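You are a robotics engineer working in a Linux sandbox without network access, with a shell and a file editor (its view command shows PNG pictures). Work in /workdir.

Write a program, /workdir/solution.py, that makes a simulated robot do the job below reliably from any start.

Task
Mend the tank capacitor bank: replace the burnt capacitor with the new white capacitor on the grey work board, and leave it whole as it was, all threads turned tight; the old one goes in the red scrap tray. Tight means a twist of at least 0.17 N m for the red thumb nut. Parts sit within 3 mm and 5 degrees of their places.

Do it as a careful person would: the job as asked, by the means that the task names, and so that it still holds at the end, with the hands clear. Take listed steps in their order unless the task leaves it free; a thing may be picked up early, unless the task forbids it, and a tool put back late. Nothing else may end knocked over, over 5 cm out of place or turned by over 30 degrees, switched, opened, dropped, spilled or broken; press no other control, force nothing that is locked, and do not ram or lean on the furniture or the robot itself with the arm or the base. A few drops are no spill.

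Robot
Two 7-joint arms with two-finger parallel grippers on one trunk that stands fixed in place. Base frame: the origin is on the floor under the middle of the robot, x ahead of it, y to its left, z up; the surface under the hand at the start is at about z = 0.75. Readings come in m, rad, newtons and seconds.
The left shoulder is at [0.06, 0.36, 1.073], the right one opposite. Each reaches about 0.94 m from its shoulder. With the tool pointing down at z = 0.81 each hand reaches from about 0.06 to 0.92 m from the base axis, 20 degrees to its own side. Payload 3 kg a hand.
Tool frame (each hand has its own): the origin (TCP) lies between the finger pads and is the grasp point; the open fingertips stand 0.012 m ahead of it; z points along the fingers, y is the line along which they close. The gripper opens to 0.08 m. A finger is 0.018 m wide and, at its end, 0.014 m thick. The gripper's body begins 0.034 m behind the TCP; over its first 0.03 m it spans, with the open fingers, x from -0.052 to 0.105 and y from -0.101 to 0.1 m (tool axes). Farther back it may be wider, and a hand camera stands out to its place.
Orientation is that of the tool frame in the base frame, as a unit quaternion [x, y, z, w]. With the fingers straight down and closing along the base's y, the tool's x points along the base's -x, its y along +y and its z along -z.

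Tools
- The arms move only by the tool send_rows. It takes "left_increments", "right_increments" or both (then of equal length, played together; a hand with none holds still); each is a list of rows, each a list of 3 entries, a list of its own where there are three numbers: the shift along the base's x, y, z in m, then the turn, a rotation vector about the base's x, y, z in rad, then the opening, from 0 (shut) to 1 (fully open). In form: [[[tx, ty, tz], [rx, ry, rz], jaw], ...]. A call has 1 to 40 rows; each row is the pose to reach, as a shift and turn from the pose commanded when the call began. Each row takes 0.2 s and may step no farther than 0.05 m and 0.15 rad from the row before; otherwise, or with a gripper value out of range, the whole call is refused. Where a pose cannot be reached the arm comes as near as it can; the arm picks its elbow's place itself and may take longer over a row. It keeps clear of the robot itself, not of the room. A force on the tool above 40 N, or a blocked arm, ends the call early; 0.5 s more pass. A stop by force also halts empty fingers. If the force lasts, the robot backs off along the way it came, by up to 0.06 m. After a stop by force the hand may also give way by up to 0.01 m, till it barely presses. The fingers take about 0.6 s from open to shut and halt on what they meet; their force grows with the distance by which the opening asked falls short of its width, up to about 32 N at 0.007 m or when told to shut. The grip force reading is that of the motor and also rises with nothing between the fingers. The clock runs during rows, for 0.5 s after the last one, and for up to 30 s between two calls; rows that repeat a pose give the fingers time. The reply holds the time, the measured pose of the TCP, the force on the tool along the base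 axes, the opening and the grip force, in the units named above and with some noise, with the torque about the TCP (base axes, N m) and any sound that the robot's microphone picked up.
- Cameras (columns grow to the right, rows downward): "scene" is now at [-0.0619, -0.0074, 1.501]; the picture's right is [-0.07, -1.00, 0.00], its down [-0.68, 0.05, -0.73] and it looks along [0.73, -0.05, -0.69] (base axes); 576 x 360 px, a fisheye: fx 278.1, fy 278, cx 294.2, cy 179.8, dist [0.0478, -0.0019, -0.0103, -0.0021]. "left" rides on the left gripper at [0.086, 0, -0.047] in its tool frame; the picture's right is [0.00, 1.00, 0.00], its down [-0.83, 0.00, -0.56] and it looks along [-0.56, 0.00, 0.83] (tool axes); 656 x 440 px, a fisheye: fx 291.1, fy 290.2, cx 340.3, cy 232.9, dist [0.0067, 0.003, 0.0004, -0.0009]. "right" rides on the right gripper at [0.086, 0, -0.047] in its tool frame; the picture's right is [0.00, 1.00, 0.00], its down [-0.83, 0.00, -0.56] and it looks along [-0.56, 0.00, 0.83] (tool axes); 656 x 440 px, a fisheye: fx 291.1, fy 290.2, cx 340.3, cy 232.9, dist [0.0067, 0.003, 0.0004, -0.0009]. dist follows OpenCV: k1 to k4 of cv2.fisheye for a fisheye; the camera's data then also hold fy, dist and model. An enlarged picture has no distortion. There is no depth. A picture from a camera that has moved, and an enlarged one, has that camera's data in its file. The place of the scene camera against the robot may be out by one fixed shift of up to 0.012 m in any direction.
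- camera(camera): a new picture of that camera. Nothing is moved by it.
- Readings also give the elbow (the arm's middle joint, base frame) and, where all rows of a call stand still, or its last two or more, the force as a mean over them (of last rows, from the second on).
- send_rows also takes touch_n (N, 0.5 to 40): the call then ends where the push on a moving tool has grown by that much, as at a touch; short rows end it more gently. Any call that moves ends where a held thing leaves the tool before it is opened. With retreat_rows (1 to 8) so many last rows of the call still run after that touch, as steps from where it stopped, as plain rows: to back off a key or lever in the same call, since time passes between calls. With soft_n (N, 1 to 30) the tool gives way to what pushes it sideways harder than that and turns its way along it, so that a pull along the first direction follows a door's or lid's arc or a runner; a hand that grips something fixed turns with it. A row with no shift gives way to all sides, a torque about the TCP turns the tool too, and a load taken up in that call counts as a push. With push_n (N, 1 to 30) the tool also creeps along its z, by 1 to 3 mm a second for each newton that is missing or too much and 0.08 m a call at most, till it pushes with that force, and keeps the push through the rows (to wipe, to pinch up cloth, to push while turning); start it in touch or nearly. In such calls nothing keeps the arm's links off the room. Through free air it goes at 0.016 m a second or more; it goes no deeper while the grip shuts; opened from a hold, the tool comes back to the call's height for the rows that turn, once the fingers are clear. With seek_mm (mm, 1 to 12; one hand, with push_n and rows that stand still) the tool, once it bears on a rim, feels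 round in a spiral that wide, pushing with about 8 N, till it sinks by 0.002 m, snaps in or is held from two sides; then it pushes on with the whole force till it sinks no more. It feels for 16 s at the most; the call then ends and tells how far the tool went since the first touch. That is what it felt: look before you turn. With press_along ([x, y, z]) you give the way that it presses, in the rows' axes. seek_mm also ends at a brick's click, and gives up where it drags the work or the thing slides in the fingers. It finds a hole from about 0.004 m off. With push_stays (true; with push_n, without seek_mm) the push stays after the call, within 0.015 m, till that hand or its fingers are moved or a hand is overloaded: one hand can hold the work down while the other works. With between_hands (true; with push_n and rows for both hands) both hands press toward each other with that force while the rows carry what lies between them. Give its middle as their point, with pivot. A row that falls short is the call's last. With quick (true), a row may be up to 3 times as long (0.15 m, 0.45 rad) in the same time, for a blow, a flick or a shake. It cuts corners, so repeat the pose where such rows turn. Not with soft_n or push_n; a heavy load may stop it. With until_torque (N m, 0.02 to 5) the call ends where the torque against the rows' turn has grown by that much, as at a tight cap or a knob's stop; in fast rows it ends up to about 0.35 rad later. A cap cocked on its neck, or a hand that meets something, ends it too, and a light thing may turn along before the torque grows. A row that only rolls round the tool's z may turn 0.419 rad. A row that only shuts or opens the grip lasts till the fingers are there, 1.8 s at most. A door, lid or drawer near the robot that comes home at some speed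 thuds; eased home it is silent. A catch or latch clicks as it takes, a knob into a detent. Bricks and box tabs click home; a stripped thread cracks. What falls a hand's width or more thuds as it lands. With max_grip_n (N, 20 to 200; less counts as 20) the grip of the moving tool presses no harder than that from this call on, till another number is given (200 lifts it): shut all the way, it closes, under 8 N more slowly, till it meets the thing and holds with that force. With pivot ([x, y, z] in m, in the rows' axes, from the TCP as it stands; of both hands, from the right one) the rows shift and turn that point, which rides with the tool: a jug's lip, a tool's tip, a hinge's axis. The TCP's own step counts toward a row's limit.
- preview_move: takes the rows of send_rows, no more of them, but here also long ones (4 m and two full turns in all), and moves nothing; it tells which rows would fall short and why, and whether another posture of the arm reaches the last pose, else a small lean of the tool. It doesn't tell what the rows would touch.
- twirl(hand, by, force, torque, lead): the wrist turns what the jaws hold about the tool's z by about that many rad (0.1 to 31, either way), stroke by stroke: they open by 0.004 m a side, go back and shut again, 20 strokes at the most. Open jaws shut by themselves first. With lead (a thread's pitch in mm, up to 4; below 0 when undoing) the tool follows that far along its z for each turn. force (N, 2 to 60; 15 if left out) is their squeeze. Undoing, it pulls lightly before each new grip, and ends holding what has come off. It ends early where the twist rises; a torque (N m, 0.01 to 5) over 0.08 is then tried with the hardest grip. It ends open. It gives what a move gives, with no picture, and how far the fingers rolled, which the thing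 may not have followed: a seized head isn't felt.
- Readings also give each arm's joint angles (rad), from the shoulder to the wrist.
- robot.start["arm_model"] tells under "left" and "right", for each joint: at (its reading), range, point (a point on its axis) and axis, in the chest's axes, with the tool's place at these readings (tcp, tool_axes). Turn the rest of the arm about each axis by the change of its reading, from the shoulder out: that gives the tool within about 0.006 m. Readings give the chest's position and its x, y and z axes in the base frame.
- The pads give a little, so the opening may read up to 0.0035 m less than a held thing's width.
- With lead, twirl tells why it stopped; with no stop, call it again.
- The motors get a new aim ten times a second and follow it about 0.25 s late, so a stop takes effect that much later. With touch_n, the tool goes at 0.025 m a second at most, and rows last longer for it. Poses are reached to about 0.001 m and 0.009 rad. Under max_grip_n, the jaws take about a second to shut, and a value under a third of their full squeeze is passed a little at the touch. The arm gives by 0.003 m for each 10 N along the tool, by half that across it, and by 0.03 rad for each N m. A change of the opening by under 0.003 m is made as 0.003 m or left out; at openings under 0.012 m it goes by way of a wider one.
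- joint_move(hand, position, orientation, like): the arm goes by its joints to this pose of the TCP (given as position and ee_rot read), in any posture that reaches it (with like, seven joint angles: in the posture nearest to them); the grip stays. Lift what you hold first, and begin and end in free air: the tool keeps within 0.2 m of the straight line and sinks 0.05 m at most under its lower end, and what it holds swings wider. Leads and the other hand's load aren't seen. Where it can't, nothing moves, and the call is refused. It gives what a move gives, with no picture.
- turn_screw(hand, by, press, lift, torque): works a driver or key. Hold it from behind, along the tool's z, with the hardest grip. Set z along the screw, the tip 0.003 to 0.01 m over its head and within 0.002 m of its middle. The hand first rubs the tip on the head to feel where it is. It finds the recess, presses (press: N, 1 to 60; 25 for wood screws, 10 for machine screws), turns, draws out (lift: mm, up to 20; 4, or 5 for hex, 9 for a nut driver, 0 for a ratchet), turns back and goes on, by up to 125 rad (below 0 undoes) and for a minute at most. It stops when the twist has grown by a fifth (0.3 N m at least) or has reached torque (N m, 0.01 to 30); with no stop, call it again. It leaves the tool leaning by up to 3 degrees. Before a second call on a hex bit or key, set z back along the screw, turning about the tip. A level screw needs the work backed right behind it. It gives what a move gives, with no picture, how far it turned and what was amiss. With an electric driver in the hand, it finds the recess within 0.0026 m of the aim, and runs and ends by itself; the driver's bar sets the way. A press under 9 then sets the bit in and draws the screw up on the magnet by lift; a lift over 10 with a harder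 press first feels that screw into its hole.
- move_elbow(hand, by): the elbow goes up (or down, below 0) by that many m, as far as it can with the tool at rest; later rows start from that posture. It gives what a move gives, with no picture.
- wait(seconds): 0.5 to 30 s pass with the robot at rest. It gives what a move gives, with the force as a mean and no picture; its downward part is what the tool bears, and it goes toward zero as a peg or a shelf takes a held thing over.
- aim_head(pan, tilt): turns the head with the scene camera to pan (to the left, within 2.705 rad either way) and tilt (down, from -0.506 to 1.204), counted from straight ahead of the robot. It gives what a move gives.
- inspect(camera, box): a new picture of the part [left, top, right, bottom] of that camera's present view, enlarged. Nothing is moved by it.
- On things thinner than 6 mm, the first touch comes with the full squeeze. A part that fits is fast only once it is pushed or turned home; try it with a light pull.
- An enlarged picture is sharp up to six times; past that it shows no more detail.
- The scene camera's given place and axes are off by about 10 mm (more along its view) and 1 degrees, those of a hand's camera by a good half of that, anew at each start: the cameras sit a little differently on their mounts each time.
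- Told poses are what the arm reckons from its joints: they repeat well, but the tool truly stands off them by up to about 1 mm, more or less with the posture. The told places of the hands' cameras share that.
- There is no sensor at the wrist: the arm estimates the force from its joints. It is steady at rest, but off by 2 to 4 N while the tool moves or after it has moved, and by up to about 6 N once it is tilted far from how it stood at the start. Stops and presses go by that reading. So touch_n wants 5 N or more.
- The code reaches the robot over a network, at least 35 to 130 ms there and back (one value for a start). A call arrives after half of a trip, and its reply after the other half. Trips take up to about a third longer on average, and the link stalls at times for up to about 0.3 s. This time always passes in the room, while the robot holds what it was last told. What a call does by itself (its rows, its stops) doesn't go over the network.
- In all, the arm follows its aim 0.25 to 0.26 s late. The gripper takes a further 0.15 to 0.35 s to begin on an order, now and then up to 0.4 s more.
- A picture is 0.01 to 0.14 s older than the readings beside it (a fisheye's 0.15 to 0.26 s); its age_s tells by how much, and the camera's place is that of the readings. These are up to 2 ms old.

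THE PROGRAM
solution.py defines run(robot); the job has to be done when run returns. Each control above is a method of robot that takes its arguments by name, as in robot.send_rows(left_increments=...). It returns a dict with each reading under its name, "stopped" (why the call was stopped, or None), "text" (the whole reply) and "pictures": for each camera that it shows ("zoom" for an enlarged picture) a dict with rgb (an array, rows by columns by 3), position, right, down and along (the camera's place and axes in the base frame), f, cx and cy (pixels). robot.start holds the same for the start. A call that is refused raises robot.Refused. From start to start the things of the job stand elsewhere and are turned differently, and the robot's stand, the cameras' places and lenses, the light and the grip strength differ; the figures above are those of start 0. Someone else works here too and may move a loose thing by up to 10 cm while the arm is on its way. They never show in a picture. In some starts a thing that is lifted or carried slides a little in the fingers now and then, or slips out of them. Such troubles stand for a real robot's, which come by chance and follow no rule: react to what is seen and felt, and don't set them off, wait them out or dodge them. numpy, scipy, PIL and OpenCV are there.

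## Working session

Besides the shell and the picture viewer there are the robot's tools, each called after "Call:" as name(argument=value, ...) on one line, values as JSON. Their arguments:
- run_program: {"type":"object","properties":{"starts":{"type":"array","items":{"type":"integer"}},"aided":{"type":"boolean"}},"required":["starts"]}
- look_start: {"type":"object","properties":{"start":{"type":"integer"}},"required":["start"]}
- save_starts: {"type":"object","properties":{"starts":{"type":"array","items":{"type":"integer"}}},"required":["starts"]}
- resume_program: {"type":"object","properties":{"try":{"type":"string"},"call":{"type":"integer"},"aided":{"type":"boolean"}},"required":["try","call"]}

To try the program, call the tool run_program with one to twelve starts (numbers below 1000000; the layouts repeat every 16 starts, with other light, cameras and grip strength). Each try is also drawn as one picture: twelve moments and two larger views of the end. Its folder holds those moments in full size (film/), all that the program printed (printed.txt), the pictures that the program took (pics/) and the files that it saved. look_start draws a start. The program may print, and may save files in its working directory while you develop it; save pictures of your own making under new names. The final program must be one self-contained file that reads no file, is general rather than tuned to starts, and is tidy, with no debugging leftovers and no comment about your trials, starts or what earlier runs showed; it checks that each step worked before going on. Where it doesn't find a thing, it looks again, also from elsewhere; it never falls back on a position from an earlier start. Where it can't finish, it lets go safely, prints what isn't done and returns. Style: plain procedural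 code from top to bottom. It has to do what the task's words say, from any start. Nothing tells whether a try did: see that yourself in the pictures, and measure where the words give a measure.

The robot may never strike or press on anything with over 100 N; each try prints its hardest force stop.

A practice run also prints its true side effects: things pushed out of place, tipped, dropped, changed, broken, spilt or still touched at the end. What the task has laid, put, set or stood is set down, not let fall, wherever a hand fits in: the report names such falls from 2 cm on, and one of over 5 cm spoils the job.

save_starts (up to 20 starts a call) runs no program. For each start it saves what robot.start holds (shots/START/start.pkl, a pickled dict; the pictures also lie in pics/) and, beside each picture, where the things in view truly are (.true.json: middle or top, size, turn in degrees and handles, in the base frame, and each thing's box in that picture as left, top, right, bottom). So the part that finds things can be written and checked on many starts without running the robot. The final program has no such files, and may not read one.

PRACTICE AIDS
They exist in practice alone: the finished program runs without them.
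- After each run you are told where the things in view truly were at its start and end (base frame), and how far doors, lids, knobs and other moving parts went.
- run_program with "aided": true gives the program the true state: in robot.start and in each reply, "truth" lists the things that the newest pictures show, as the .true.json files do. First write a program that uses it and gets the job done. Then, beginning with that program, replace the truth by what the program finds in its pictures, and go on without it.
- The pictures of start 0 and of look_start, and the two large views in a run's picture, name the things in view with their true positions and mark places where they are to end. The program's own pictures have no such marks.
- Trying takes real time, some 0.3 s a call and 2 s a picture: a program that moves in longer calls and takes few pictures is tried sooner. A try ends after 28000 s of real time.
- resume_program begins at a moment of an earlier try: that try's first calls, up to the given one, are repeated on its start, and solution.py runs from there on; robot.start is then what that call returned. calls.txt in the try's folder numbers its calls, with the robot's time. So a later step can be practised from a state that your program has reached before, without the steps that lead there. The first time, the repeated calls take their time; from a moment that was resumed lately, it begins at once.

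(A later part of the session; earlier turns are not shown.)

```bash
cd /workdir && cat src/e_track.py src/f_handle.py
```

```text
# ---------------------------------------------------------------- keeping track

def observe():
    """Takes a picture and brings the load, the bank and the loose things near by up to date."""
    picture = take_picture()
    if world["held"]:
        track_load(picture)
    x, y, z = carry(inv(world["base"]["pose"]), tool()[:3, 3])
    if abs(x) < 0.11 and abs(y) < 0.04 and z < 0.18 and not track_bank(picture):
        refind_bank()
    for thing in others():
        if thing["place"] in ("loose", "parked"):
            thing["seen"] = norm(thing["pose"][:3, 3] - picture["eye"]) < 0.3 and track(thing, picture)
    return picture


def track_load(picture):
    """Measures how far the held part has slid in the fingers."""
    held = world["held"]
    freedom = STRIP_IN_FINGERS if held["shape"]["form"] == "strip" else ROUND_IN_FINGERS
    best, best_score = held["pose"], SEEN
    for slide in (0, 0.003, 0.006):
        guess = tool() @ pose(UP * slide) @ held["grip"]
        found, share = fit([dict(held, pose=guess)], [picture], freedom, reach=0.0025, about=tool())
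        score = (share or 0) - 10 * distance(found, held["pose"])
        if score > best_score:
            best, best_score = found, score
    held["pose"], held["grip"] = best, inv(tool()) @ best


def track_bank(picture):
    """Follows the bank's base; false if it should show in the picture and does not."""
    found, share = fit([world["base"]], [picture], (0.003, 0.003, 0, 0, 0, 0.03), reach=0.005)
    if is_seen(share):
        set_bank(found)
    return share is None or is_seen(share)


def refind_bank():
    last = world["base"]["pose"]
    go_over(last[:3, 3], 0.25)
    picture = take_picture()
    best, best_share = None, SEEN
    for x, y in sorted(product(np.arange(-3, 4) * 0.035, repeat=2), key=norm):
        for spin in (0, 0.3, -0.3):
            set_bank(nudged(last, (x, y, 0), UP * spin))
            found, share = fit([world["base"]] + seated(), [picture], ON_SURFACE, reach=0.025)
            if (share or 0) > best_share:
                best, best_share = found, share
        if best_share > 0.7:
            break
    set_bank(last if best is None else best)
    if best is None:
        raise Unfinished("the bank cannot be found")


def track(thing, picture):
    """Follows a loose thing, also if it has been moved, and tells whether it was seen."""
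    found, share = fit([thing], [picture], ON_SURFACE)
    if share is not None and share < SURE:
        elsewhere, better = search(thing, [picture], within=0.13)
        if better > max(SURE, share + 0.2):
            found, share = elsewhere, better
    if is_seen(share):
        thing["pose"] = found
    return is_seen(share)


def height_on_stud(thing, picture):
    """How high above the board a seated part really sits; None if it is not seen there."""
    best, best_share = None, SEEN
    for rise in (0, 0.003, -0.003, 0.006, -0.006, 0.01):
        found, share = fit([dict(thing, pose=nudged(thing["pose"], UP * rise))], [picture], ALONG_STUD,
                           reach=0.0025)
        if (share or 0) > best_share + 0.03:
            best, best_share = found[2, 3] - world["base"]["pose"][2, 3], share
    return best


def is_sure_of(thing):
    """Whether a thing's pose has just been borne out, by the last picture or by a close look."""
    return thing.pop("examined", False) or thing["seen"] or is_seat(thing["place"])


def find(thing):
    """Looks for a thing from one viewpoint after another, and makes sure of it from close by."""
    last = thing["pose"]
    thing["pose"], thing["place"] = None, "loose"
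    views = [(carry(world["board"]["pose"], (x, y, 0)), 0.22, aside)
             for y, aside in ((0.05, 0), (-0.02, -2.5)) for x in (-0.05, -0.23, 0.13)]
    if last is not None:
        views = [(last[:3, 3], 0.17, aside) for aside in (0, -2.0)] + views
    for spot, height, aside in views:
        go_over(spot, height, aside)
        picture = observe()
        guess, share = search(dict(thing, pose=last), [picture], leans=(np.pi / 2, 0.8))
        if is_seat(thing["seat"]) and is_seen(share_on_seat(thing, [picture])):
            if examine(thing, seat_pose(thing["seat"])):
                return
        if is_seen(share) and examine(thing, guess):
            return
    raise Unfinished(f"the {thing['name']} cannot be found")


def share_on_seat(thing, pictures):
    if any(other["place"] == thing["seat"] for other in seated()):
        return None
    return fit([dict(thing, pose=seat_pose(thing["seat"]))], pictures, (0.001, 0.001, 0.001, 0, 0, 0))[1]


def examine(thing, guess):
    """Settles a thing's pose from two close views, and tells whether it is really there."""
    pictures = []
    for aside in (0, -np.pi / 2):
        go_over(guess[:3, 3], 0.13, aside)
        pictures.append(observe())
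    trial = dict(thing, pose=guess)
    resting, resting_share = search(trial, pictures, 0.06, (np.pi / 2,))
    askew, askew_share = max(search(trial, pictures, 0.06, (np.pi / 2, 0.8), ANYHOW),
                             fit([trial], pictures, ANYHOW, reach=0.009), key=lambda found: found[1] or 0)
    options = [(resting_share, resting, "loose"), ((askew_share or 0) - 0.1, askew, "loose")]
    if is_seat(thing["seat"]):
        options.append(((share_on_seat(thing, pictures) or 0) + 0.1, seat_pose(thing["seat"]), thing["seat"]))
    share, found, place = max(options, key=lambda option: option[0])
    if is_seen(share):
        thing.update(pose=found, place=place, examined=True)
    return is_seen(share)


# ---------------------------------------------------------------- handling

def aim(plan, thing, target, gap):
    """Hovers over the planned pose until a fresh look no longer changes the plan."""
    goal = plan(thing, target)
    for _ in range(4):
        if goal is None:
            break
        travel(above(goal, gap, world["table"] + 0.08 * (not world["held"])))
        world["picture"] = observe()
        previous, goal = goal, plan(thing, target)
        if goal is not None and distance(goal, previous) < 0.004 and norm(turn_between(goal, previous)) < 0.1:
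            break
    return goal


def sink(height, overshoot=0.0):
    """Lowers the tool to a touch, or this far past the height; tells how far above that it ends."""
    if feel_along(height - overshoot) and tool()[2, 3] > height + 0.003:
        feel_along(height - overshoot, force=9)
    return tool()[2, 3] - height


def rise_clear():
    travel(above(tool(), 0.03))


def surround(thing, grasp):
    """Lowers the open fingers round the thing."""
    if grasp is None or not is_sure_of(thing):
        raise Astray("it is not where it was")
    travel(above(grasp, 0.03))
    if sink(grasp[2, 3]) > 0.003:
        raise Astray("the fingers met something on their way to it")


def check_grip(thing):
    if abs(world["reading"]["left_opening"] - thing["shape"]["width"] + 0.001) > 0.003:
        raise Astray("the fingers did not close on it")


def lift(thing):
    """Takes up the gripped thing and draws it clear of all that it sits on."""
    thing["place"], world["held"] = "held", thing
    clear = above(tool(), 0.005)[2, 3]
    if feel_along(clear, force=15) and feel_along(clear, force=20):
        raise Astray("it is stuck")


def pick(thing, target):
    world["opening"] = thing["shape"]["width"] + FINGER_ROOM
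    grasp = aim(plan_grasp, thing, target, 0.05)
    surround(thing, grasp)
    set_fingers(0)
    check_grip(thing)
    # The pads centre the thing and square it up; in the other directions it stays where it was.
    missed = inv(tool()) @ grasp
    thing["grip"] = (pose(missed[:3, 3] * (1, 0, 1), turn_between(pose(), missed) * (0, 1, 0))
                     @ inv(grasp) @ thing["pose"])
    lift(thing)


def let_go(thing):
    world["held"] = None
    set_fingers(thing["shape"]["width"] + FINGER_ROOM)
    rise_clear()


def put(thing, target):
    """Sets the held thing down at the target; false, and still holding it, if it does not go there."""
    for offset in SEAT_OFFSETS if is_seat(target) else [(0, 0)] * 3:
        release = aim(plan_release, thing, target, 0.014)
        if release is None:
            return False
        if target == "tray" and not is_sure_of(world["tray"]):
            find(world["tray"])
            continue
        release = release @ pose((*offset, 0))
        travel(above(release, 0.004))
        gap = sink(release[2, 3], OVERSHOOT)
        if 0.001 - OVERSHOOT < gap < (0.003 if is_seat(target) else 0.005):
            let_go(thing)
            check_placed(thing, target)
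            return True
        feel_along(above(release, 0.005)[2, 3], force=20)
    return False


def check_placed(thing, target):
    """Makes sure by a picture that the thing has stayed where it was let go."""
    if is_seat(target):
        thing["place"], thing["pose"] = target, seat_pose(target)
        height = height_on_stud(thing, observe())
        if height is not None and abs(height - target[1]) < 0.003:
            return
    else:
        if target == "parked":
            thing["pose"] = nudged(thing["pose"], turn=np.cross(thing["pose"][:3, 2], UP))
        thing["place"] = "parked"
        observe()
        if thing["seen"]:
            thing["place"] = "tray" if target == "tray" else "parked"
            return
    find(thing)
    if not is_at(thing, target):
        raise Astray("it did not stay where it was put")


def is_at(thing, target):
    if target == "tray":
        return np.abs(carry(inv(world["tray"]["pose"]), thing["pose"][:3, 3])).max() < 0.045
    return thing["place"] == target or not is_seat(target)


def take(thing, target):
    """Takes the thing up, and tells where it can go: the target, or else a place on the way."""
    if thing["shape"] is NUT and is_seat(thing["place"]):
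        unscrew(thing)
        return target
    for step in (target, "parked", "aside"):
        if plan_grasp(thing, step) is not None:
            pick(thing, step)
            return step
    raise Unfinished(f"the fingers cannot get round the {thing['name']}")


def transfer(thing, target):
    """Moves a part to a seat on the bank, to the tray, or to a free spot ("parked")."""
    for _ in range(7):
        try:
            step = take(thing, target)
            if put(thing, step):
                if step == target:
                    return
            elif not (put(thing, "parked") or put(thing, "aside")):
                raise Unfinished(f"there is no place to put the {thing['name']} down")
        except Astray as trouble:
            print(f"Looking for the {thing['name']} again: {trouble}.")
            let_go(thing)
            world["robot"].wait(seconds=1.5)
            find(thing)
    raise Unfinished(f"the {thing['name']} does not go where it belongs")


# ---------------------------------------------------------------- the nuts

def stroke(nut, way):
    """Grips the nut and turns it by a sweep of the wrist: 1 undoes it, -1 presses it on."""
    roll(0, min(way, 0) * NUT_PRESS, way * WRIST_SWEEP)
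    check_grip(nut)
    x, height = nut["place"]
    nut["place"] = (x, float(np.clip(height + way * STROKE_LEAD, NUT_SEAT, NUT_START)))
    nut["pose"] = seat_pose(nut["place"])


def swing_back(nut, way):
    """Opens the fingers and turns them back for the next stroke, level with the nut."""
    roll(NUT["width"] + FINGER_ROOM, plan_turn(nut, -way)[2, 3] - tool()[2, 3], -way * WRIST_SWEEP)


def unscrew(nut):
    """Turns the nut until it follows a light pull, and lifts it off."""
    world["opening"] = NUT["width"] + FINGER_ROOM
    surround(nut, aim(plan_turn, nut, -1, 0.04))
    for _ in range(14):
        stroke(nut, 1)
        if nut["place"][1] > NUT_START - 0.0003:
            nut["grip"], start = inv(tool()) @ nudged(nut["pose"], centring(nut)), tool()
            send([row(UP * 0.004)] * 3)
            if tool()[2, 3] - start[2, 3] > 0.0025:
                lift(nut)
                return
            send([row(UP * -0.004)])
        swing_back(nut, 1)
    rise_clear()
    raise Unfinished(f"the {nut['name']} does not come off")


def centring(nut):
    return (tool() - nut["pose"])[:3, 3] * (1, 1, 0)


def run_down(nut):
    """Turns the nut down its stud until it is about to bear on the guard."""
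    for _ in range(4):
        world["opening"] = NUT["width"] + FINGER_ROOM
        grasp = aim(plan_turn, nut, 1, 0.04)
        height = height_on_stud(nut, world["picture"])
        if height is not None:
            nut["place"] = (nut["place"][0], float(np.clip(height, NUT_SEAT, NUT_START)))
            nut["pose"] = seat_pose(nut["place"])
        strokes = int((nut["place"][1] - NUT_SEAT - 0.0005) / STROKE_LEAD)
        if strokes <= 0:
            return
        surround(nut, at_height(grasp, plan_turn(nut, 1)[2, 3]))
        for _ in range(strokes):
            stroke(nut, -1)
            swing_back(nut, -1)
        rise_clear()
    raise Unfinished(f"the {nut['name']} does not run down its thread")


def tighten(nut):
    """Turns the nut until it no longer gives under the twist asked for."""
    world["opening"] = NUT["width"] + FINGER_ROOM
    surround(nut, aim(plan_turn, nut, 1, 0.04))
    for _ in range(6):
        stroke(nut, -1)
        roll(NUT["width"] + FINGER_ROOM, plan_turn(nut, 1)[2, 3] - tool()[2, 3], WRIST_SWEEP / 2)
        reply = world["reading"] = world["robot"].twirl(
            hand="left", by=1.5, force=60, torque=NUT_TORQUE, lead=THREAD_PITCH * 1000)
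        rolled = re.search(r"fingers rolled: (\S+)", reply["text"])
        if "stopped:" in reply["text"] and rolled and abs(float(rolled[1])) < 0.3:
            rise_clear()
            return
        roll(NUT["width"] + FINGER_ROOM, 0, hand_angles(plan_turn(nut, 1))[0] - hand_angles(tool())[0])
    rise_clear()
    raise Unfinished(f"the {nut['name']} does not get tight")
```

```bash
cd /workdir && cat src/g_run.py; cat dev/ed.py; cat dev/vw.py; cat dev/lg.py
```

```text
# ---------------------------------------------------------------- the job

def bank_in(pictures):
    """A rough pose of the bank, from the long yellow patch of its guard; None if there is none."""
    for picture in pictures:
        for middle, length, yaw in patches(picture, dict(name="", shape=GUARD), GUARD_SEAT + 0.007):
            if 0.14 < length < 0.26:
                rough = pose(np.r_[middle[:2], world["table"] + BOARD_THICKNESS], UP * yaw)
                return rough if rough[:2, 1] @ middle[:2] < 0 else nudged(rough, turn=UP * np.pi)
    return None


def overview():
    """Finds the bank from afar, then from above, and gives the picture from above."""
    pictures = [prepared(picture) for picture in world["robot"].start["pictures"].values()]
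    for y in (0.3, 0.05, -0.15, 0.15):
        world["board"]["pose"] = bank_in(pictures)
        if world["board"]["pose"] is not None:
            go_over(carry(world["board"]["pose"], (-0.06, 0.03, 0)), 0.25)
            picture = take_picture()
            rough = world["board"]["pose"] = bank_in([picture])
            if rough is not None:
                set_bank(rough)
                return picture
        travel(hand_pose((0.6, y, 1.1), 0))
        pictures = [take_picture()]
    raise Unfinished("the bank cannot be found")


def balance_colours(picture):
    """Scales the colours so that the work board comes out a middle grey."""
    points = carry(world["board"]["pose"], list(product(np.linspace(-0.25, 0.25, 40), (0.06, 0.07, 0.08), [0])))
    points = points[unhidden(picture, points, others())]
    world["gain"] = world["gain"] * 0.55 / np.median(sample(picture, picture["image"], points[None])[0], 0)


def survey_bank(guard, nuts):
    """Measures the bank, and how the camera sits on the hand, from several sides."""
    picture = overview()
    balance_colours(picture)
    pictures = [prepared(picture, picture["hand"])]
    for x, aside in ((0, -np.pi / 2), (0.07, 0), (-0.084, np.pi / 2), (-0.084, 0), (None, None)):
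        found, share = fit([world["base"], guard, *nuts], pictures, (0.02, 0.02, 0, 0, 0, 0.1),
                           reach=0.016, camera_play=CAMERA_PLAY)
        set_bank(found)
        if x is not None:
            go_over(carry(found, (x, 0, 0)), 0.15, aside)
            pictures.append(take_picture())
    if (share or 0) < SURE:
        raise Unfinished("the bank does not look as expected")
    return pictures


def gauge_height(nut):
    """Touches the top of a nut, and moves the whole model to the height that this shows."""
    world["opening"] = NUT["width"] / 2
    top = nut["pose"][2, 3] + NUT["top"] + FINGERTIP
    travel(hand_pose(np.r_[nut["pose"][:2, 3], top + 0.03], working_heading()))
    error = sink(top, 0.03)
    rise_clear()
    if abs(error) > 0.025:
        raise Unfinished("the bank does not stand where it seemed to")
    world["table"] += error
    world["mount"][2] -= error
    for thing in others():
        thing["pose"] = nudged(thing["pose"], UP * error)


def darkest(capacitors, pictures):
    """The capacitor whose side looks darkest."""
    levels = []
    for capacitor in capacitors:
        angles, heights = np.meshgrid(np.linspace(0.6, 2.5, 12), np.linspace(0.012, 0.036, 8))
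        side = np.c_[0.013 * np.cos(angles.ravel()), 0.013 * np.sin(angles.ravel()), heights.ravel()]
        points = carry(capacitor["pose"], side)
        levels.append(np.median(np.concatenate([
            sample(picture, picture["image"], points[None])[0, unhidden(picture, points, others())].min(1)
            for picture in pictures])))
    if not min(levels) < 0.6 * sorted(levels)[1]:
        raise Unfinished("no capacitor looks burnt")
    return capacitors[np.argmin(levels)]


def spot(thing, pictures):
    """Finds a loose thing in the pictures at hand, or else by looking round."""
    found, share = max((search(thing, [picture]) for picture in pictures), key=lambda result: result[1])
    if share > SURE:
        thing["pose"] = found
    else:
        find(thing)


def mend(to_do):
    world["board"] = add_thing("work board", BOARD, "fixed")
    world["base"] = add_thing("bank", BASE, "fixed")
    capacitors = [add_thing(f"capacitor {k + 1}", CAPACITOR, (x, CAPACITOR_SEAT)) for k, x in enumerate(CUPS)]
    bar = add_thing("bus bar", BAR, (0, BAR_SEAT))
    sleeves = [add_thing(f"sleeve {k + 1}", SLEEVE, (x, SLEEVE_SEAT)) for k, x in enumerate(STUDS)]
    guard = add_thing("guard", GUARD, (0, GUARD_SEAT))
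    nuts = [add_thing(f"nut {k + 1}", NUT, (x, NUT_SEAT)) for k, x in enumerate(STUDS)]
    world["tray"] = add_thing("scrap tray", TRAY)
    new = add_thing("new capacitor", CAPACITOR)

    rest_right_arm()
    pictures = survey_bank(guard, nuts)
    gauge_height(nuts[0])
    for picture in pictures:
        correct_camera(picture)
    board, share = fit([world["board"]], pictures[::2], (0.03, 0.03, 0, 0, 0, 0.1), reach=0.04)
    if not is_seen(share):
        raise Unfinished("the work board cannot be found")
    world["board"]["pose"] = board
    burnt = darkest(capacitors, pictures)
    burnt.update(name="burnt capacitor", shape=BURNT)
    spot(world["tray"], pictures)
    spot(new, pictures)
    new["seat"] = burnt["seat"]
    for nut in nuts:
        nut["seat"] = (nut["seat"][0], NUT_START)

    stack = [*nuts, guard, *sleeves, bar]
    for part in stack:
        transfer(part, "parked")
    to_do.pop(0)
    transfer(burnt, "tray")
    to_do.pop(0)
    transfer(new, new["seat"])
    to_do.pop(0)
    for part in reversed(stack):
        transfer(part, part["seat"])
    to_do.pop(0)
    # Both nuts are run down before either is tightened, lest the first one lever the stack.
    for nut in nuts:
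        run_down(nut)
    for nut in nuts[::-1] * 2:
        tighten(nut)
    to_do.pop(0)


def withdraw():
    """Sets down whatever is still held, and takes the hand clear of the work."""
    held = world["held"]
    try:
        if held and not (put(held, "parked") or put(held, "aside")):
            sink(world["table"])
    except (Unfinished, Astray) as trouble:
        print(f"The {held['name']} may not be where it was meant to rest: {trouble}.")
    world["held"] = None
    set_fingers(min(world["reading"]["left_opening"] + FINGER_ROOM, FULL_OPENING))
    feel_along(max(tool()[2, 3], world["table"] + 0.15), force=20)
    follow(path(tool(), at_height(tool(), max(tool()[2, 3], world["table"] + 0.25)), 0.035))


def run(robot):
    world.clear()
    world.update(robot=robot, reading=robot.start, things=[], held=None, opening=0.04,
                 table=TABLE_HEIGHT, mount=np.zeros(6), gain=np.full(3, 1 / 255))
    to_do = ["taking the bank apart", "putting the burnt capacitor in the tray",
             "fitting the new capacitor", "putting the bank together", "tightening the nuts"]
    try:
        mend(to_do)
        print("The bank is mended.")
    except (Unfinished, Astray, robot.Refused) as trouble:
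        print(f"Stopped: {trouble}. Not done: {', '.join(to_do)}.")
    withdraw()
def sub(f,a,b):
    f='/workdir/src/'+{x[0]:x for x in __import__('os').listdir('/workdir/src')}[f]
    s=open(f).read(); assert s.count(a)==1,(f,s.count(a),a); open(f,'w').write(s.replace(a,b))
def func(f,name,new):
    import re
    f='/workdir/src/'+{x[0]:x for x in __import__('os').listdir('/workdir/src')}[f]
    s=open(f).read(); m=re.search(r'^def %s\(.*?(?=^def |^# ---|^@|\Z)'%name,s,re.S|re.M); assert m,name
    open(f,'w').write(s[:m.start()]+(new.strip('\n')+'\n\n\n' if new.strip() else '')+s[m.end():])
from lg import *
import copy
def replay(run,stop,path='/workdir/pure.py',hook=None):
    """replays a run with a given program up to a call; returns module and the robot"""
    S=module(path); R=Replay(load(run,stop),stop)
    if hook: hook(S,R)
    try: S.run(R)
    except End as e:
        if str(e)!='end': print('replay ended:',e)
    return S,R
def draw(S,pic,things,zoom=2,box=None,raw=False):
    im=np.clip(pic['image']*255*1.3,0,255).astype(np.uint8)[...,::-1].copy(); im=cv2.resize(im,None,fx=zoom,fy=zoom,interpolation=cv2.INTER_CUBIC)
    for t in things:
        for solid in t['shape']['marks']:
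            P,O=S.outline(solid,t['pose'],pic['eye']); free=S.unhidden(pic,P+0.0007*O,S.others(t)+[t])
            if not free.any(): continue
            P,O=P[free],O[free]; f=S.edge_offsets(pic,P,O,solid['colour'],0.0015)
            for p,ok in zip(S.project(pic,P),np.abs(f)<0.0015): cv2.circle(im,tuple(np.rint((p+0.5)*zoom-0.5).astype(int)),1,(0,255,0) if ok else (255,0,255),-1)
    if box: im=im[box[1]*zoom:box[3]*zoom,box[0]*zoom:box[2]*zoom]
    return im
def snaps(run,calls,path):
    """world states right after the pictures of these calls"""
    out={}
    def hook(S,R):
        f=S.take_picture
        def g():
            p=f()
            if R.n in calls: W=S.world; out[R.n]=(p,copy.deepcopy({k:v for k,v in W.items() if k not in('robot','picture')},{id(t['shape']):t['shape'] for t in W['things']}))
            return p
        S.take_picture=g
    S,R=replay(run,max(calls),path,hook); return S,out
def restore(S,st,reply=None):
    W=S.world; W.clear(); W.update(copy.deepcopy(st))
    for t in W['things']: t['shape']=getattr(S,t['shape'])
    by={t['name']:t for t in W['things']}; W.update(held=by.get(st['held']),base=by['bank'],board=by['work board'],tray=by['scrap tray'])
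    if reply is not None: return by,S.prepared(unpack(reply)['pictures']['left'],dict(pose=S.tool(),shape=S.fingers(round(W['reading']['left_opening']*1000))))
    return by
def snapped(run): return pickle.load(open(f'/tmp/snap/{run}.pkl','rb'))
import glob
def allruns(): return sorted(os.path.basename(f)[:-4] for f in glob.glob('/tmp/snap/*.pkl'))
import pickle,cv2,numpy as np,importlib.util,sys,os
def load(path,n=None):
    out=[]
    with open(f'/workdir/runs/{path}/log.pkl','rb') as f:
        while n is None or len(out)<=n:
            try: out.append(pickle.load(f))
            except EOFError: break
    return out
def unpack(r):
    r=dict(r); r['pictures']={k:dict(p,rgb=cv2.imdecode(p['rgb'],1)) for k,p in (r.get('pictures') or {}).items()}; return r
def module(path='/workdir/pure.py'):
    sp=importlib.util.spec_from_file_location('S',path); S=importlib.util.module_from_spec(sp); sp.loader.exec_module(S); return S
class End(Exception): pass
class Replay:
    """gives the recorded replies in order, whatever is asked (of the same kind)"""
    class Refused(Exception): pass
    def __init__(s,log,stop=None): s.log=log; s.n=0; s.start=unpack(log[0][2]); s.stop=stop or len(log)-1
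    def __getattr__(s,name):
        def g(**k):
            if s.n>=s.stop: raise End('end')
            if s.log[s.n+1][0]!=name: raise End('call %d is %s, asked %s'%(s.n+1,s.log[s.n+1][0],name))
            s.n+=1; return unpack(s.log[s.n][2])
        return g
sys.path.insert(0,'/workdir/dev')
from tracer import fmt,TRUE,attach
```

```bash
cd /workdir && ls runs | tail -40; cat dev/calls.py; cat dev/snap.py; cat dev/t23.py; cat dev/tracer.py; cat dev/rec.py
```

```text
008_start2
008_start3
008_start4
008_start5
008_start6
008_start7
009_start0
009_start3
009_start5
009_start6
010_start13
010_start2
010_start6
010_start7
010_start9
011_start2
012_start0
012_start1
012_start10
012_start13
012_start14
012_start2
012_start3
012_start4
012_start5
012_start7
012_start8
012_start9
013_start16
013_start17
013_start19
013_start21
013_start22
013_start24
013_start26
013_start27
013_start28
013_start30
013_start31
013_start33
from lg import *
import re
from scipy.spatial.transform import Rotation as Rot
def show(run,a,b):
    L=load(run)
    for i in range(a,min(b,len(L))):
        n,k,r=L[i]
        if n=='camera': print(i,'camera'); continue
        if 'refused' in r: print(i,n,r); continue
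        d=''
        if n=='send_rows' and 'left_increments' in k:
            rows=k['left_increments']; d='%d rows to %s rz %.2f jaw %.0f %s'%(len(rows),(np.array(rows[-1][0])*1e3).round(1),rows[-1][1][2],rows[-1][2]*80,{x:y for x,y in k.items() if x!='left_increments'} or '')
        if n=='twirl': d=' | '.join(l for l in r['text'].split('\n') if re.match('fingers|strokes|stopped',l))[:110]
        if 'left_position' not in r: print(i,n,r['text'][:100]); continue
        P=np.linalg.inv(TRUE)@np.r_[r['left_position'],1]
        print(i,r['t'],d or n,'->',(P[:3]*1e3).round(1),'o%.1f'%(r['left_opening']*1e3),'F',r['left_wrist_force'],'Tz',r['left_wrist_torque'][2],(r['stopped'] or '')[:50],'SOUND' if 'sound' in r['text'] else '')
if __name__=='__main__': show(sys.argv[1],int(sys.argv[2]),int(sys.argv[3]))
from vw import *
# saves, for each picture of a run, the state just after it was taken; and each sink
run,path=sys.argv[1],sys.argv[2]; out=[]
def state(S):
    W=S.world; names={id(getattr(S,k)):k for k in ('NUT','SLEEVE','CAPACITOR','BURNT','BAR','GUARD','BASE','TRAY','BOARD')}
    return dict(things=[dict(copy.deepcopy({k:v for k,v in t.items() if k!='shape'}),shape=names[id(t['shape'])]) for t in W['things']],held=W['held'] and W['held']['name'],mount=W['mount'].copy(),gain=W['gain'].copy(),table=W['table'],reading={k:v for k,v in W['reading'].items() if k!='pictures'},opening=W['opening'])
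def hook(S,R):
    f=S.take_picture
    def g():
        p=f(); out.append(('pic',R.n,state(S),R.log[R.n][2])); return p
    S.take_picture=g; h=S.sink
    def sink(*a):
        st=state(S); r=h(*a); out.append(('sink',R.n,state(S),(a,r,st))); return r
    S.sink=sink
    S.print=lambda *a:None
L=load(run); S,R=replay(run,len(L)-1,path,hook); print(run,R.n,len(L)-1)
os.makedirs('/tmp/snap',exist_ok=True); pickle.dump(out,open(f'/tmp/snap/{run}.pkl','wb'))
from vw import *
S=module(); inv=np.linalg.inv
for run in allruns():
    n={}
    for kind,i,st,x in snapped(run):
        if kind!='sink' or st['held'] not in('guard','bus bar') or x[0][0]<0.8: continue
        k=n[st['held']]=n.get(st['held'],0)+1
        if k>2: continue
        by=restore(S,st); h=S.world['held']; B=inv(S.world['base']['pose']); H=B@h['pose']; T=B@S.tool(); g=h['grip']
        print(run[4:],i,h['name'][:3],k,'MISS' if x[1]>0.003 else ' ok ','part x %.1f y %.1f yaw %.2f'%(H[0,3]*1e3,H[1,3]*1e3,np.degrees(S.yaw_of(H))),'| tool yaw %.2f'%(np.degrees(S.yaw_of(T))-90),'y %.1f'%(T[1,3]*1e3),'roll %.2f pitch %.2f'%(np.degrees(T[0,2]),np.degrees(T[1,2])),'| grip x %.1f z %.1f'%(g[0,3]*1e3,g[2,3]*1e3))
import numpy as np
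from numpy.linalg import inv
TRUE=np.eye(4); TRUE[:2,:2]=np.sqrt(.5)*np.array([[1,-1],[1,1]]); TRUE[:3,3]=(0.7636,0.0567,0.756)
def fmt(v):
    if isinstance(v,np.ndarray) and v.shape==(4,4):
        L=inv(TRUE)@v; return '<%.1f %.1f %.1f y%.1f l%.1f>'%(*(L[:3,3]*1e3),np.degrees(np.arctan2(L[1,0],L[0,0])),np.degrees(np.arccos(min(1,abs(L[2,2])))))
    if isinstance(v,dict): return v.get('name','pic')
    if isinstance(v,(float,np.floating)): return '%.4g'%v
    if isinstance(v,(tuple,list)): return '('+','.join(fmt(x) for x in v[:4])+')'
    if isinstance(v,np.ndarray): return str(v.round(3)) if v.size<7 else 'array'
    return getattr(v,'__name__',str(v))
def attach(S,level=1,file=None,count=lambda:''):
    W=S.world; st=dict(share=None)
    def out(*a): print('%6.1f'%W['reading']['t'],count(),*a,flush=True,file=file)
    def wrap(name,before=False,extra=None,when=None):
        if not hasattr(S,name): return
        f=getattr(S,name)
        def g(*a,**k):
            if before: out('>',name,*[fmt(x) for x in a])
            r=f(*a,**k)
            if not before and (when is None or when(r,a)): out('  ',name,*[fmt(x) for x in a if not (isinstance(x,dict) and 'rgb' in x)],'=',fmt(r),extra(*a) if extra else '')
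            return r
        g.__name__=name; setattr(S,name,g)
    f=S.fit
    def fit(*a,**k):
        r=f(*a,**k); st['share']=r[1]; st['fit']=r[0]; return r
    S.fit=fit
    for n in ('transfer','find','refind_bank','run_down','tighten','withdraw'): wrap(n,True)
    wrap('survey_bank',extra=lambda *a:'%s mount %s share %s gain %s'%(fmt(W['base']['pose']),(W['mount']*1e3).round(1),fmt(st['share']),(W['gain']*255).round(2)))
    wrap('gauge_height',extra=lambda *a:'table %.4f'%W['table']); wrap('bank_in'); wrap('darkest')
    wrap('spot',extra=lambda t,p:fmt(t['pose'])+' board '+fmt(W['board']['pose']))
    wrap('examine',extra=lambda t,g:fmt(t['pose'])+' '+fmt(t['place'])); wrap('search',when=lambda r,a:r[0] is not None)
    wrap('height_on_stud')
    wrap('sink',when=lambda r,a:len(a)>1 or r>0.002,extra=lambda *a:'F%s'%W['reading']['left_wrist_force'])
    wrap('track_bank',extra=lambda p:fmt(st['fit'])+' '+fmt(st['share']),when=lambda r,a:level>1 or (st['share'] or 0)<0.75)
    wrap('track',extra=lambda t,p:fmt(t['pose'])+' '+fmt(st['share']),when=lambda r,a:level>2 or (st['share'] is not None and st['share']<0.6))
    if level>1:
        wrap('track_load',extra=lambda p:'grip %s'%(W['held']['grip'][:3,3]*1e3).round(1)); wrap('aim')
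        wrap('lift',extra=lambda t:'grip %s'%(t['grip'][:3,3]*1e3).round(1))
import pickle as _pk, time as _tm, traceback as _tb
class _G:
    def __getattr__(s,n):
        if n in globals(): return globals()[n]
        raise AttributeError(n)
    def __setattr__(s,n,v): globals()[n]=v
def _pack(r):
    r=dict(r); r['pictures']={k:dict(p,rgb=cv2.imencode('.png',np.ascontiguousarray(p['rgb']))[1]) for k,p in (r.get('pictures') or {}).items()}; return r
class _Rec:
    def __init__(s,robot):
        s.robot=robot; s.start=robot.start; s.Refused=robot.Refused; s.f=open('log.pkl','wb'); _pk.dump(('start',{},_pack(robot.start)),s.f); s.n=0
    def __getattr__(s,name):
        f=getattr(s.robot,name)
        def g(**k):
            s.n+=1
            try: r=f(**k)
            except s.Refused as e:
                _pk.dump((name,k,dict(refused=str(e))),s.f); s.f.flush(); raise
            _pk.dump((name,k,_pack(r)),s.f); s.f.flush(); return r
        return g
_run=run
def run(robot):
    R=_Rec(robot); f=open('trace.txt','w')
    attach(_G(),2,f,lambda:R.n)
    try: _run(R)
    except Exception: print(_tb.format_exc()[-900:])
    print('t',world['reading']['t'],'cpu',round(_tm.process_time()))
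```

```bash
cd /workdir && cat dev/mock.py; cat dev/many.sh; cat dev/an.py; nproc
```

```text
"""python3 dev/mock.py LAYOUT SEED [faults]   faults: slide, drop=N:mode, move=name"""
import pickle,json,sys,os,time,importlib.util,numpy as np,cv2
from numpy.linalg import inv,norm
from scipy.spatial.transform import Rotation as Rot
sp=importlib.util.spec_from_file_location('M','/workdir/pure.py'); M=importlib.util.module_from_spec(sp); sp.loader.exec_module(M)
pose,carry,nudged,UP=M.pose,M.carry,M.nudged,M.UP
RED,BLUE,WHITE,YEL,BROWN,GREY,DARK,COP,MET=(200,45,40),(50,75,160),(205,200,185),(230,200,40),(135,80,55),(140,140,140),(35,28,24),(220,140,80),(170,165,160)
def dense(solids,step=0.0015):
    out=[]
    for s in solids:
        lo,hi=s['corners'].min(0),s['corners'].max(0)
        g=np.stack(np.meshgrid(*[np.linspace(a,b,int((b-a)/step)+2) for a,b in zip(lo,hi)]),-1).reshape(-1,3)
        d=(g@s['normals'].T-s['offsets']).max(1); out+=[g[(d<1e-6)&(d>-step)],s['corners']]
    return np.vstack(out)
def mk(name,kind,T,cols,extra=()):
    sol=list(zip(kind['filled'],cols+[cols[-1]]*30))+list(extra)
    return dict(name=name,kind=kind,T=T,sol=sol,pts=dense(kind['filled']) if 'width' in kind else None,seat=None,home=T.copy())
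NOM=pose(); NOM[:3,:3]=np.array([[0,1,0],[-0.8269,0,-0.5624],[-0.5624,0,0.8269]]).T; NOM[:3,:3]=Rot.from_matrix(NOM[:3,:3]).as_matrix(); NOM[:3,3]=[0.086,0,-0.047]
class Robot:
    class Refused(Exception): pass
    def __init__(s,n,seed,faults):
        s.rng=r=np.random.default_rng(seed); s.faults=faults; s.start=pickle.load(open(f'/workdir/shots/{n}/start.pkl','rb'))
        tr=[t for c in ('left','scene','right') for t in json.load(open(f'/workdir/shots/{n}/pics/000_{c}.true.json'))['things']]
        cap=[t for t in tr if t['name']=='white capacitor' and t['centre'][2]<0.79][0]; tray=[t for t in tr if t['name']=='red scrap tray'][0]
        B=pose((0.7636,0.0567,0.756),(0,0,np.pi/4)); s.base=mk('base',M.BASE,B.copy(),[BROWN,(30,29,28),MET,MET,DARK])
        s.things=[mk('board',M.BOARD,B,[GREY,(180,140,80),(180,140,80),(170,165,150)]),s.base]
        def seat(name,kind,x,z,cols,extra=()):
            t=mk(name,kind,B@pose((x,0,z)),cols,extra); t['seat']=(x,z); t['x']=x; s.things.append(t); return t
        bot=[(M.disc(0.0261,-0.0001,0.002),BLUE)]
        for k,x in enumerate(M.CUPS):
            if k==1: seat('burnt',M.BURNT,x,M.CAPACITOR_SEAT,[DARK])
            else: seat('cap%d'%k,M.CAPACITOR,x,M.CAPACITOR_SEAT,[BLUE,WHITE,MET],bot)
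        seat('bar',M.BAR,0,M.BAR_SEAT,[RED,COP]); seat('guard',M.GUARD,0,M.GUARD_SEAT,[YEL,DARK])
        for k,x in enumerate(M.STUDS):
            seat('sleeve%d'%k,M.SLEEVE,x,M.SLEEVE_SEAT,[BLUE]); seat('nut%d'%k,M.NUT,x,M.NUT_SEAT,[RED])['gap']=-0.0002
        s.things.append(mk('new',M.CAPACITOR,pose(np.r_[cap['centre'][:2],0.756]),[BLUE,WHITE,MET],bot))
        s.things.append(mk('tray',M.TRAY,pose(np.r_[tray['top'][:2],0.756],(0,0,np.radians(tray['yaw']))),[(170,35,30),RED]))
        s.C=pose(s.start['left_position'],Rot.from_quat(s.start['left_ee_rot']).as_rotvec()); s.o=0.08; s.held=None; s.t=0; s.picks=0; s.npic=0
        s.r={k:v for k,v in s.start.items() if k!='pictures'}; s.err=np.zeros(3); s.off=r.normal(0,0.0003,3); s.cpu=time.process_time(); s.own=0
        s.mount=pose(r.normal(0,[0.004,0.004,0.008]),r.normal(0,0.006,3)); s.cast=r.uniform(0.93,1.07,3)*r.uniform(0.6,1.1)
        p=s.pic=s.start['pictures']['left']; v,u=np.mgrid[:440,:656]; x,y=(u-p['cx'])/p['f'],(v-p['cy'])/p['fy']; rd=np.hypot(x,y)+1e-9; th=rd.copy()
        for _ in range(6): th=rd/np.polyval([*p['dist'][::-1],1],th**2)
        s.rays=np.dstack([x/rd*np.sin(th),y/rd*np.sin(th),np.cos(th)]).astype(np.float32); s.heading=None
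    def log(s,*a): print('   [mock %.0f]'%s.t,*a,flush=True)
    def true(s): return nudged(s.C,s.err+s.off)
    def enter(s): s.own+=time.process_time()-s.cpu; s.t+=time.process_time()-s.cpu+0.1
    def reply(s,stopped=None,text=''):
        T=nudged(s.C,s.err); s.r.update(left_position=T[:3,3].round(4).tolist(),left_ee_rot=Rot.from_matrix(T[:3,:3]).as_quat().round(3).tolist(),left_opening=round(s.o,4),t=round(s.t,1),stopped=stopped,text=text)
        s.cpu=time.process_time(); return dict(s.r)
    def named(s,n): return [t for t in s.things if t['name']==n][0]
    def inside(s,P,skip=()):
        hits=[]
        if (P[:,2]<0.75-0.0002).any(): hits.append('table')
        lo,hi=P.min(0),P.max(0)
        for t in s.things:
            if t['name'] in skip: continue
            c=carry(t['T'],t['kind']['bulk'][:]) if 'box' not in t or t['box'][0] is not t['T'] else None
            if c is not None: t['box']=(t['T'],c.min(0),c.max(0))
            a,b=t['box'][1:]
            if (lo>b).any() or (hi<a).any(): continue
            Q=P[((P>a)&(P<b)).all(1)]
            if not len(Q): continue
            d=carry(inv(t['T']),Q)@t['kind']['normals'].T-t['kind']['offsets']
            if (np.maximum.reduceat(d,t['kind']['firsts'],axis=1)<-0.0003).any(): hits.append(t['name'])
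        return hits
    def seat_of(s,t,T):
        L=inv(s.base['T'])@T; k=t['kind']
        if M.lean_of(L)>0.06: return None
        xs,z={id(M.NUT):(M.STUDS,M.NUT_START),id(M.SLEEVE):(M.STUDS,M.SLEEVE_SEAT),id(M.BAR):((0,),M.BAR_SEAT),id(M.GUARD):((0,),M.GUARD_SEAT)}.get(id(k),(M.CUPS,M.CAPACITOR_SEAT))
        for x in xs:
            e=np.hypot(L[0,3]-x,abs(L[1,3])+(0.084*abs(np.sin(M.yaw_of(L))) if k['form']=='strip' else 0))
            if e<(0.004 if t.get('on') else 0.0014): return x,z,L[2,3]-z
    def blocked(s,T):
        h=s.held; skip=[h['name']] if h else []
        hits=s.inside(carry(T,M.hand_points(s.o+0.002*bool(h))),skip)
        if h and 'gap' not in h:
            H=T@h['grip']; st=s.seat_of(h,H)
            if st:
                h['on']=(inv(s.base['T'])@H)[2,3]<(0.099 if st[1]>0.05 else 0.02)
                if st[2]<-0.0012: hits.append('seat')
            else: h['on']=False; hits+=s.inside(carry(H,h['pts'][::3]),skip)
        return hits
    def land(s,t,T):
        lean=M.lean_of(T); ax=M.unit(np.cross(T[:3,2],UP)); T=nudged(T,turn=ax*(lean if lean<0.5 else lean-np.pi/2)); st=s.seat_of(t,T)
        if st and not any(o['seat']==st[:2] for o in s.things if o is not t):
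            t['seat']=st[:2]; t['T']=s.base['T']@pose((st[0],0,st[1]),UP*(M.yaw_of(T)-M.yaw_of(s.base['T']))*(t['kind']['form']!='strip'))
            if t['kind'] is M.NUT: t['gap']=0.006
            return st[2]
        M.world['table']=0.75; H=M.relief([dict(pose=o['T'],shape=o['kind']) for o in s.things if o is not t]); c=M.clearance(carry(T,t['pts']),H); t['T']=nudged(T,-UP*c); return c
    def jaw(s,o):
        T=s.true()
        if s.held:
            if o>s.o+0.002:
                h=s.held; s.held=None
                if 'gap' not in h:
                    f=s.land(h,h['T']); s.log('release',h['name'],'seat' if h['seat'] else np.round((inv(s.base['T'])@h['T'])[:3,3]*1e3),'fall %.1f'%(f*1e3),'lean %.2f'%M.lean_of(h['T']))
                s.o=o
            return
        if o<s.o:
            for t in s.things:
                if t['pts'] is None: continue
                P=carry(inv(T)@t['T'],t['pts']); P=P[(abs(P[:,0])<0.009)&(P[:,2]>-0.01)&(P[:,2]<0.012)&(abs(P[:,1])<s.o/2+0.001)]
                if len(P) and np.ptp(P[:,1])>o:
                    s.o=np.ptp(P[:,1])-0.0007; s.held=t; t['grip']=pose((0,-(P[:,1].max()+P[:,1].min())/2,0))@inv(T)@t['T']; t['on']=bool(t['seat']); t['z0']=T[2,3]
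                    if 'gap' not in t: t['seat']=None; s.picked(t)
                    return
        s.o=o
    def picked(s,t):
        s.picks+=1; t['z0']=s.true()[2,3]; t['fault']=s.faults.get('drop%d'%s.picks) or ('slide' if 'slide' in s.faults and s.rng.random()<0.4 else None)
        a=M.hand_angles(s.C); s.log('pick',s.picks,t['name'],'grip',(t['grip'][:3,3]*1e3).round(1),'heading %.0f tilt %.2f'%(np.degrees(a[0]),a[1]))
    def step(s,C,touch):
        h=s.held; T=nudged(C,s.err+s.off); turn=M.turn_between(s.C,C)[2]
        if h and 'gap' in h:
            h['gap']=float(np.clip(h['gap']+turn/2/np.pi*0.001,-0.0003,0.006)); h['T']=s.base['T']@pose((h['seat'][0],0,M.NUT_SEAT+max(h['gap'],0)))
            if T[2,3]-h['z0']>0.0025:
                if h['gap']<0.006: s.err=s.err*(1,1,0)+UP*(h['z0']+0.001-C[2,3]-s.off[2]); s.C=C; return None
                del h['gap']; h['seat']=None; h['grip']=inv(M.at_height(T,h['z0']))@h['T']; s.picked(h)
            else: s.err[2]=np.clip(s.err[2],-0.0005,0.0005)
        hits=s.blocked(T)
        if hits and not (C[2,3]>s.C[2,3]+1e-5 and s.blocked(s.true())):
            if not touch: s.log('CRASH',hits,C[:3,3].round(3))
            elif hits!=['seat']: s.log('touch',hits)
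            return 'touch'
        s.C=C
        if h and 'gap' not in h:
            h['T']=T@h['grip']
            if h.get('fault') and T[2,3]-h['z0']>0.03:
                f=h.pop('fault')
                if f=='slide': h['grip']=pose(UP*s.rng.uniform(0.002,0.004))@h['grip']; s.log('slide'); return None
                s.held=None; s.o=0.0; h['on']=False
                for _ in range(500):
                    D=h['T'] if f=='back' else nudged(h['T'],np.r_[s.rng.normal(0,0.06,2),0.1],UP*s.rng.normal(0,0.4 if h['kind']['form']=='strip' else 3))
                    if f=='lie': D=nudged(D,turn=D[:3,0]*np.pi/2)
                    s.land(h,D); P=carry(h['T'],h['pts']); L=carry(inv(s.base['T']),P)
                    if f=='back' or (P[:,2].min()<0.757 and L[:,1].min()>-0.03 and L[:,1].max()<0.19): break
                s.log('DROP',h['name'],f,np.round((inv(s.base['T'])@h['T'])[:3,3]*1e3),'yaw %.0f'%np.degrees(M.yaw_of(h['T']))); return 'the held thing left the tool'
        m=s.faults.get('move')
        if m and s.picks>=int(s.faults.get('after',0)) and not s.held and M.distance(T,s.named(m)['T'])<0.13:
            t=s.named(m); del s.faults['move']; group=[t]+([o for o in s.things if o['seat']] if m=='base' else [])
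            for _ in range(500):
                a=s.rng.uniform(0,7); D=nudged(t['T'],np.r_[np.cos(a),np.sin(a),0]*s.rng.uniform(0.04,0.1),UP*s.rng.normal(0,0.2)); P=carry(D,t['kind']['bulk'])
                M.world['table']=0.75; H=M.relief([dict(pose=o['T'],shape=o['kind']) for o in s.things if not any(o is g for g in group)])
                if np.ptp(M.floor_under(P,cv2.dilate(H,np.ones((15,15),np.uint8))))<0.001 and abs(M.clearance(P,H))<0.001 and (m!='base' or norm(D[:2,3]-(0.06,0.36))<0.75): break
            X=D@inv(t['T'])
            for o in group: o['T']=X@o['T']
            s.log('MOVED',m,np.round((inv(s.things[0]['T'])@t['T'])[:3,3]*1e3))
    def send_rows(s,left_increments=None,right_increments=None,touch_n=None):
        s.enter(); rows=left_increments or right_increments; json.dumps(rows); a=np.zeros(3); b=np.zeros(3)
        if not 0<len(rows)<=40: raise s.Refused('rows %d'%len(rows))
        for d,r,j in rows:
            w=(Rot.from_rotvec(r)*Rot.from_rotvec(b).inv()).as_rotvec(); pure=norm(d-a)<1e-9 and norm(w[:2])<1e-6
            if norm(d-a)>0.05 or norm(w)>(0.419 if pure else 0.15) or not 0<=j<=1: raise s.Refused('step %s %s %s'%(d-a,w,j))
            a,b=np.array(d),np.array(r)
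        s.t+=0.5
        if right_increments: s.t+=0.2*len(rows); return s.reply()
        C0=s.C.copy()
        for d,r,j in rows:
            G=nudged(C0,d,r); A=s.C.copy(); w=M.turn_between(A,G); o=s.o; s.jaw(j*0.08); s.t+=0.2 if abs(o-s.o)<0.003 or M.distance(A,G)>0 else 1.0
            n=int(max(M.distance(A,G)/(0.0005 if touch_n else 0.008),norm(w)/0.1))+1
            to=G[:3,3]-0.207*G[:3,2]-M.LEFT_SHOULDER; al=to@G[:3,2]
            if np.hypot(al,norm(to-al*G[:3,2])-0.088)>0.7195 or abs(M.hand_angles(G)[0]-M.middle_heading(G))>2.85: s.log('OUT OF REACH',G[:3,3].round(3),M.hand_angles(G).round(2)); return s.reply()
            for k in range(1,n+1):
                stop=s.step(nudged(A,(G-A)[:3,3]*k/n,w*k/n),touch_n)
                if stop: s.t+=0.5; return s.reply(stop)
        if not touch_n and M.distance(C0,s.C)>0.01: s.err=s.rng.normal(0,0.0003,3)
        return s.reply()
    def wait(s,seconds): s.enter(); s.t+=seconds; return s.reply()
    def preview_move(s,left_increments): s.enter(); assert len(left_increments)<=40; s.cpu=time.process_time(); return dict(text='every row is in reach')
    def twirl(s,hand,by,force,torque,lead):
        s.enter(); s.jaw(0); h=s.held; g=h['gap']; h['gap']=max(g-by/6.28*0.001,-0.0003); s.jaw(0.037); s.t+=5; a=(g-h['gap'])*6280; s.log('twirl',h['name'],round(a,2))
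        return s.reply(None,'fingers rolled: %.2f\n'%(a+0.1)+('stopped: the twist' if a<by-0.01 else ''))
    def camera(s,camera):
        s.enter(); T=s.true(); Cm=T@s.mount@NOM; told=nudged(s.C,s.err)@NOM; eye=Cm[:3,3]; R=s.rays@Cm[:3,:3].T.astype(np.float32)
        z=np.where(R[...,2]<-1e-3,(0.75-eye[2])/np.minimum(R[...,2],-1e-3),9).astype(np.float32); L=carry(inv(s.things[0]['T']),eye+R*z[...,None])
        im=np.where(((L[...,1]<0.2)&(L[...,0]>-0.38)&(z<9))[...,None],np.float32((150,100,62))*(1+0.08*np.sin(L[...,1:2]*700)),np.float32((170,160,135))).astype(np.float32)
        cam=dict(s.pic,eye=eye,axes=Cm[:3,:3])
        for F,sol in [(t['T'],t['sol']) for t in s.things]+[(T,[(x,(45,42,38)) for x in M.fingers(round(s.o*1000))['filled']])]:
            e=carry(inv(F),eye)
            for x,col in sol:
                px=M.project(cam,carry(F,np.vstack([x['points'],x['corners']]))); u0,v0=np.clip(px.min(0)-3,0,700).astype(int); u1,v1=np.clip(px.max(0)+4,0,700).astype(int)
                if u1<=u0 or v1<=v0 or u0>=656 or v0>=440: continue
                N=(x['normals']@F[:3,:3].T).astype(np.float32); sl=R[v0:v1,u0:u1]@N.T+np.float32(1e-9); cr=(x['offsets']-x['normals']@e).astype(np.float32)/sl
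                en=np.where(sl<0,cr,0); k=en.argmax(-1); en=en.max(-1); hit=(en<np.where(sl>0,cr,9).min(-1))&(en<z[v0:v1,u0:u1])&(en>0)
                z[v0:v1,u0:u1][hit]=en[hit]; im[v0:v1,u0:u1][hit]=np.float32(col)*(0.75+0.25*N[k[hit]]@np.float32((-0.3,0.2,0.93)))[:,None]
        im=np.clip(cv2.GaussianBlur(im,(0,0),0.8)*s.cast+s.rng.normal(0,2,im.shape),0,255).astype(np.uint8); s.npic+=1; s.last=im
        p=dict(s.pic,rgb=im,position=told[:3,3],right=told[:3,0],down=told[:3,1],along=told[:3,2]); s.cpu=time.process_time()
        return dict(pictures={'left':p},text='',stopped=None)
    def verdict(s):
        bad=[t['name'] for t in s.things if t['name'] not in ('board','base','tray','burnt') and not t['seat']]+[t['name']+' loose' for t in s.things if t.get('gap',-1)>-0.0002]
        if abs(carry(inv(s.named('tray')['T']),s.named('burnt')['T'][:3,3])).max()>0.045: bad.append('burnt')
        print('VERDICT','ok' if not bad else bad,'t %.0f own cpu %.0f pictures %d'%(s.t,s.own,s.npic))
if __name__=='__main__':
    os.makedirs('/tmp/mock',exist_ok=True); os.chdir('/tmp/mock')
    R=Robot(int(sys.argv[1]),int(sys.argv[2]),dict((a.split('=')+[1])[:2] for a in sys.argv[3:]))
    sp=importlib.util.spec_from_file_location('S',os.environ.get('SOL','/workdir/pure.py')); S=importlib.util.module_from_spec(sp); sp.loader.exec_module(S)
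    if os.environ.get('TR'): import importlib.machinery as im; im.SourceFileLoader('tr','/workdir/dev/tracer.py').load_module().attach(S,int(os.environ['TR'])); print('true mount',((R.mount@NOM-NOM)[:3,3]*1e3).round(1),(Rot.from_matrix(R.mount[:3,:3]).as_rotvec()*1e3).round(1),'off',R.off*1e3)
    try: S.run(R)
    finally: R.verdict(); cv2.imwrite('/tmp/mock/last.png',R.last[...,::-1])
#!/bin/bash
# usage: many.sh tag < lines of mock args
export OMP_NUM_THREADS=1 OPENBLAS_NUM_THREADS=1 TR=${TR:-1}; mkdir -p /tmp/m/$1; cp /workdir/pure.py /tmp/m/$1/sol.py; export SOL=/tmp/m/$1/sol.py
xargs -P2 -I{} bash -c "python3 /workdir/dev/mock.py {} > '/tmp/m/$1/{}.txt' 2>&1"
import sys,re,glob
seat={'new':0.014,'bus':0.060,'sleeve':0.063,'guard':0.081}
for run in sys.argv[1:]:
    o=[]; sinks=[]; hs=[]; shares=[]
    for l in open(f'/workdir/runs/{run}/trace.txt'):
        w=l.split()
        if 'survey_bank' in l: head=re.search(r'<.*share \S+',l)[0]
        if w[2]=='gauge_height': head+=' T'+w[-1]
        if w[2]=='spot' : head+=' '+re.search(r'<[^>]*>',l)[0]
        if w[2]=='sink' and w[4]=='0.008': sinks.append('%.1f'%(float(w[6])*1e3))
        elif w[2]=='sink' and w[4]=='=': o.append(l.strip()[:120])
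        if w[2]=='height_on_stud': hs.append(w[-1] if w[-1]=='None' else '%.1f'%(float(w[-1])*1e3))
        if w[2]=='track_bank' and w[-1]!='None': shares.append(float(w[-1])); last=re.search(r'<[^>]*>',l)[0]
        if (w[2] in('search','track','examine') and float(w[0])>35) or (w[2]=='>' and w[3] in('find','refind_bank')): o.append(l.strip()[:120])
    print('==',run,head); print('  sinks',*sinks); print('  heights',*hs); print('  bank',min(shares or [0]),last if shares else '')
    for l in o[:int(__import__('os').environ.get('N',8))]: print('    ',l)
2
```

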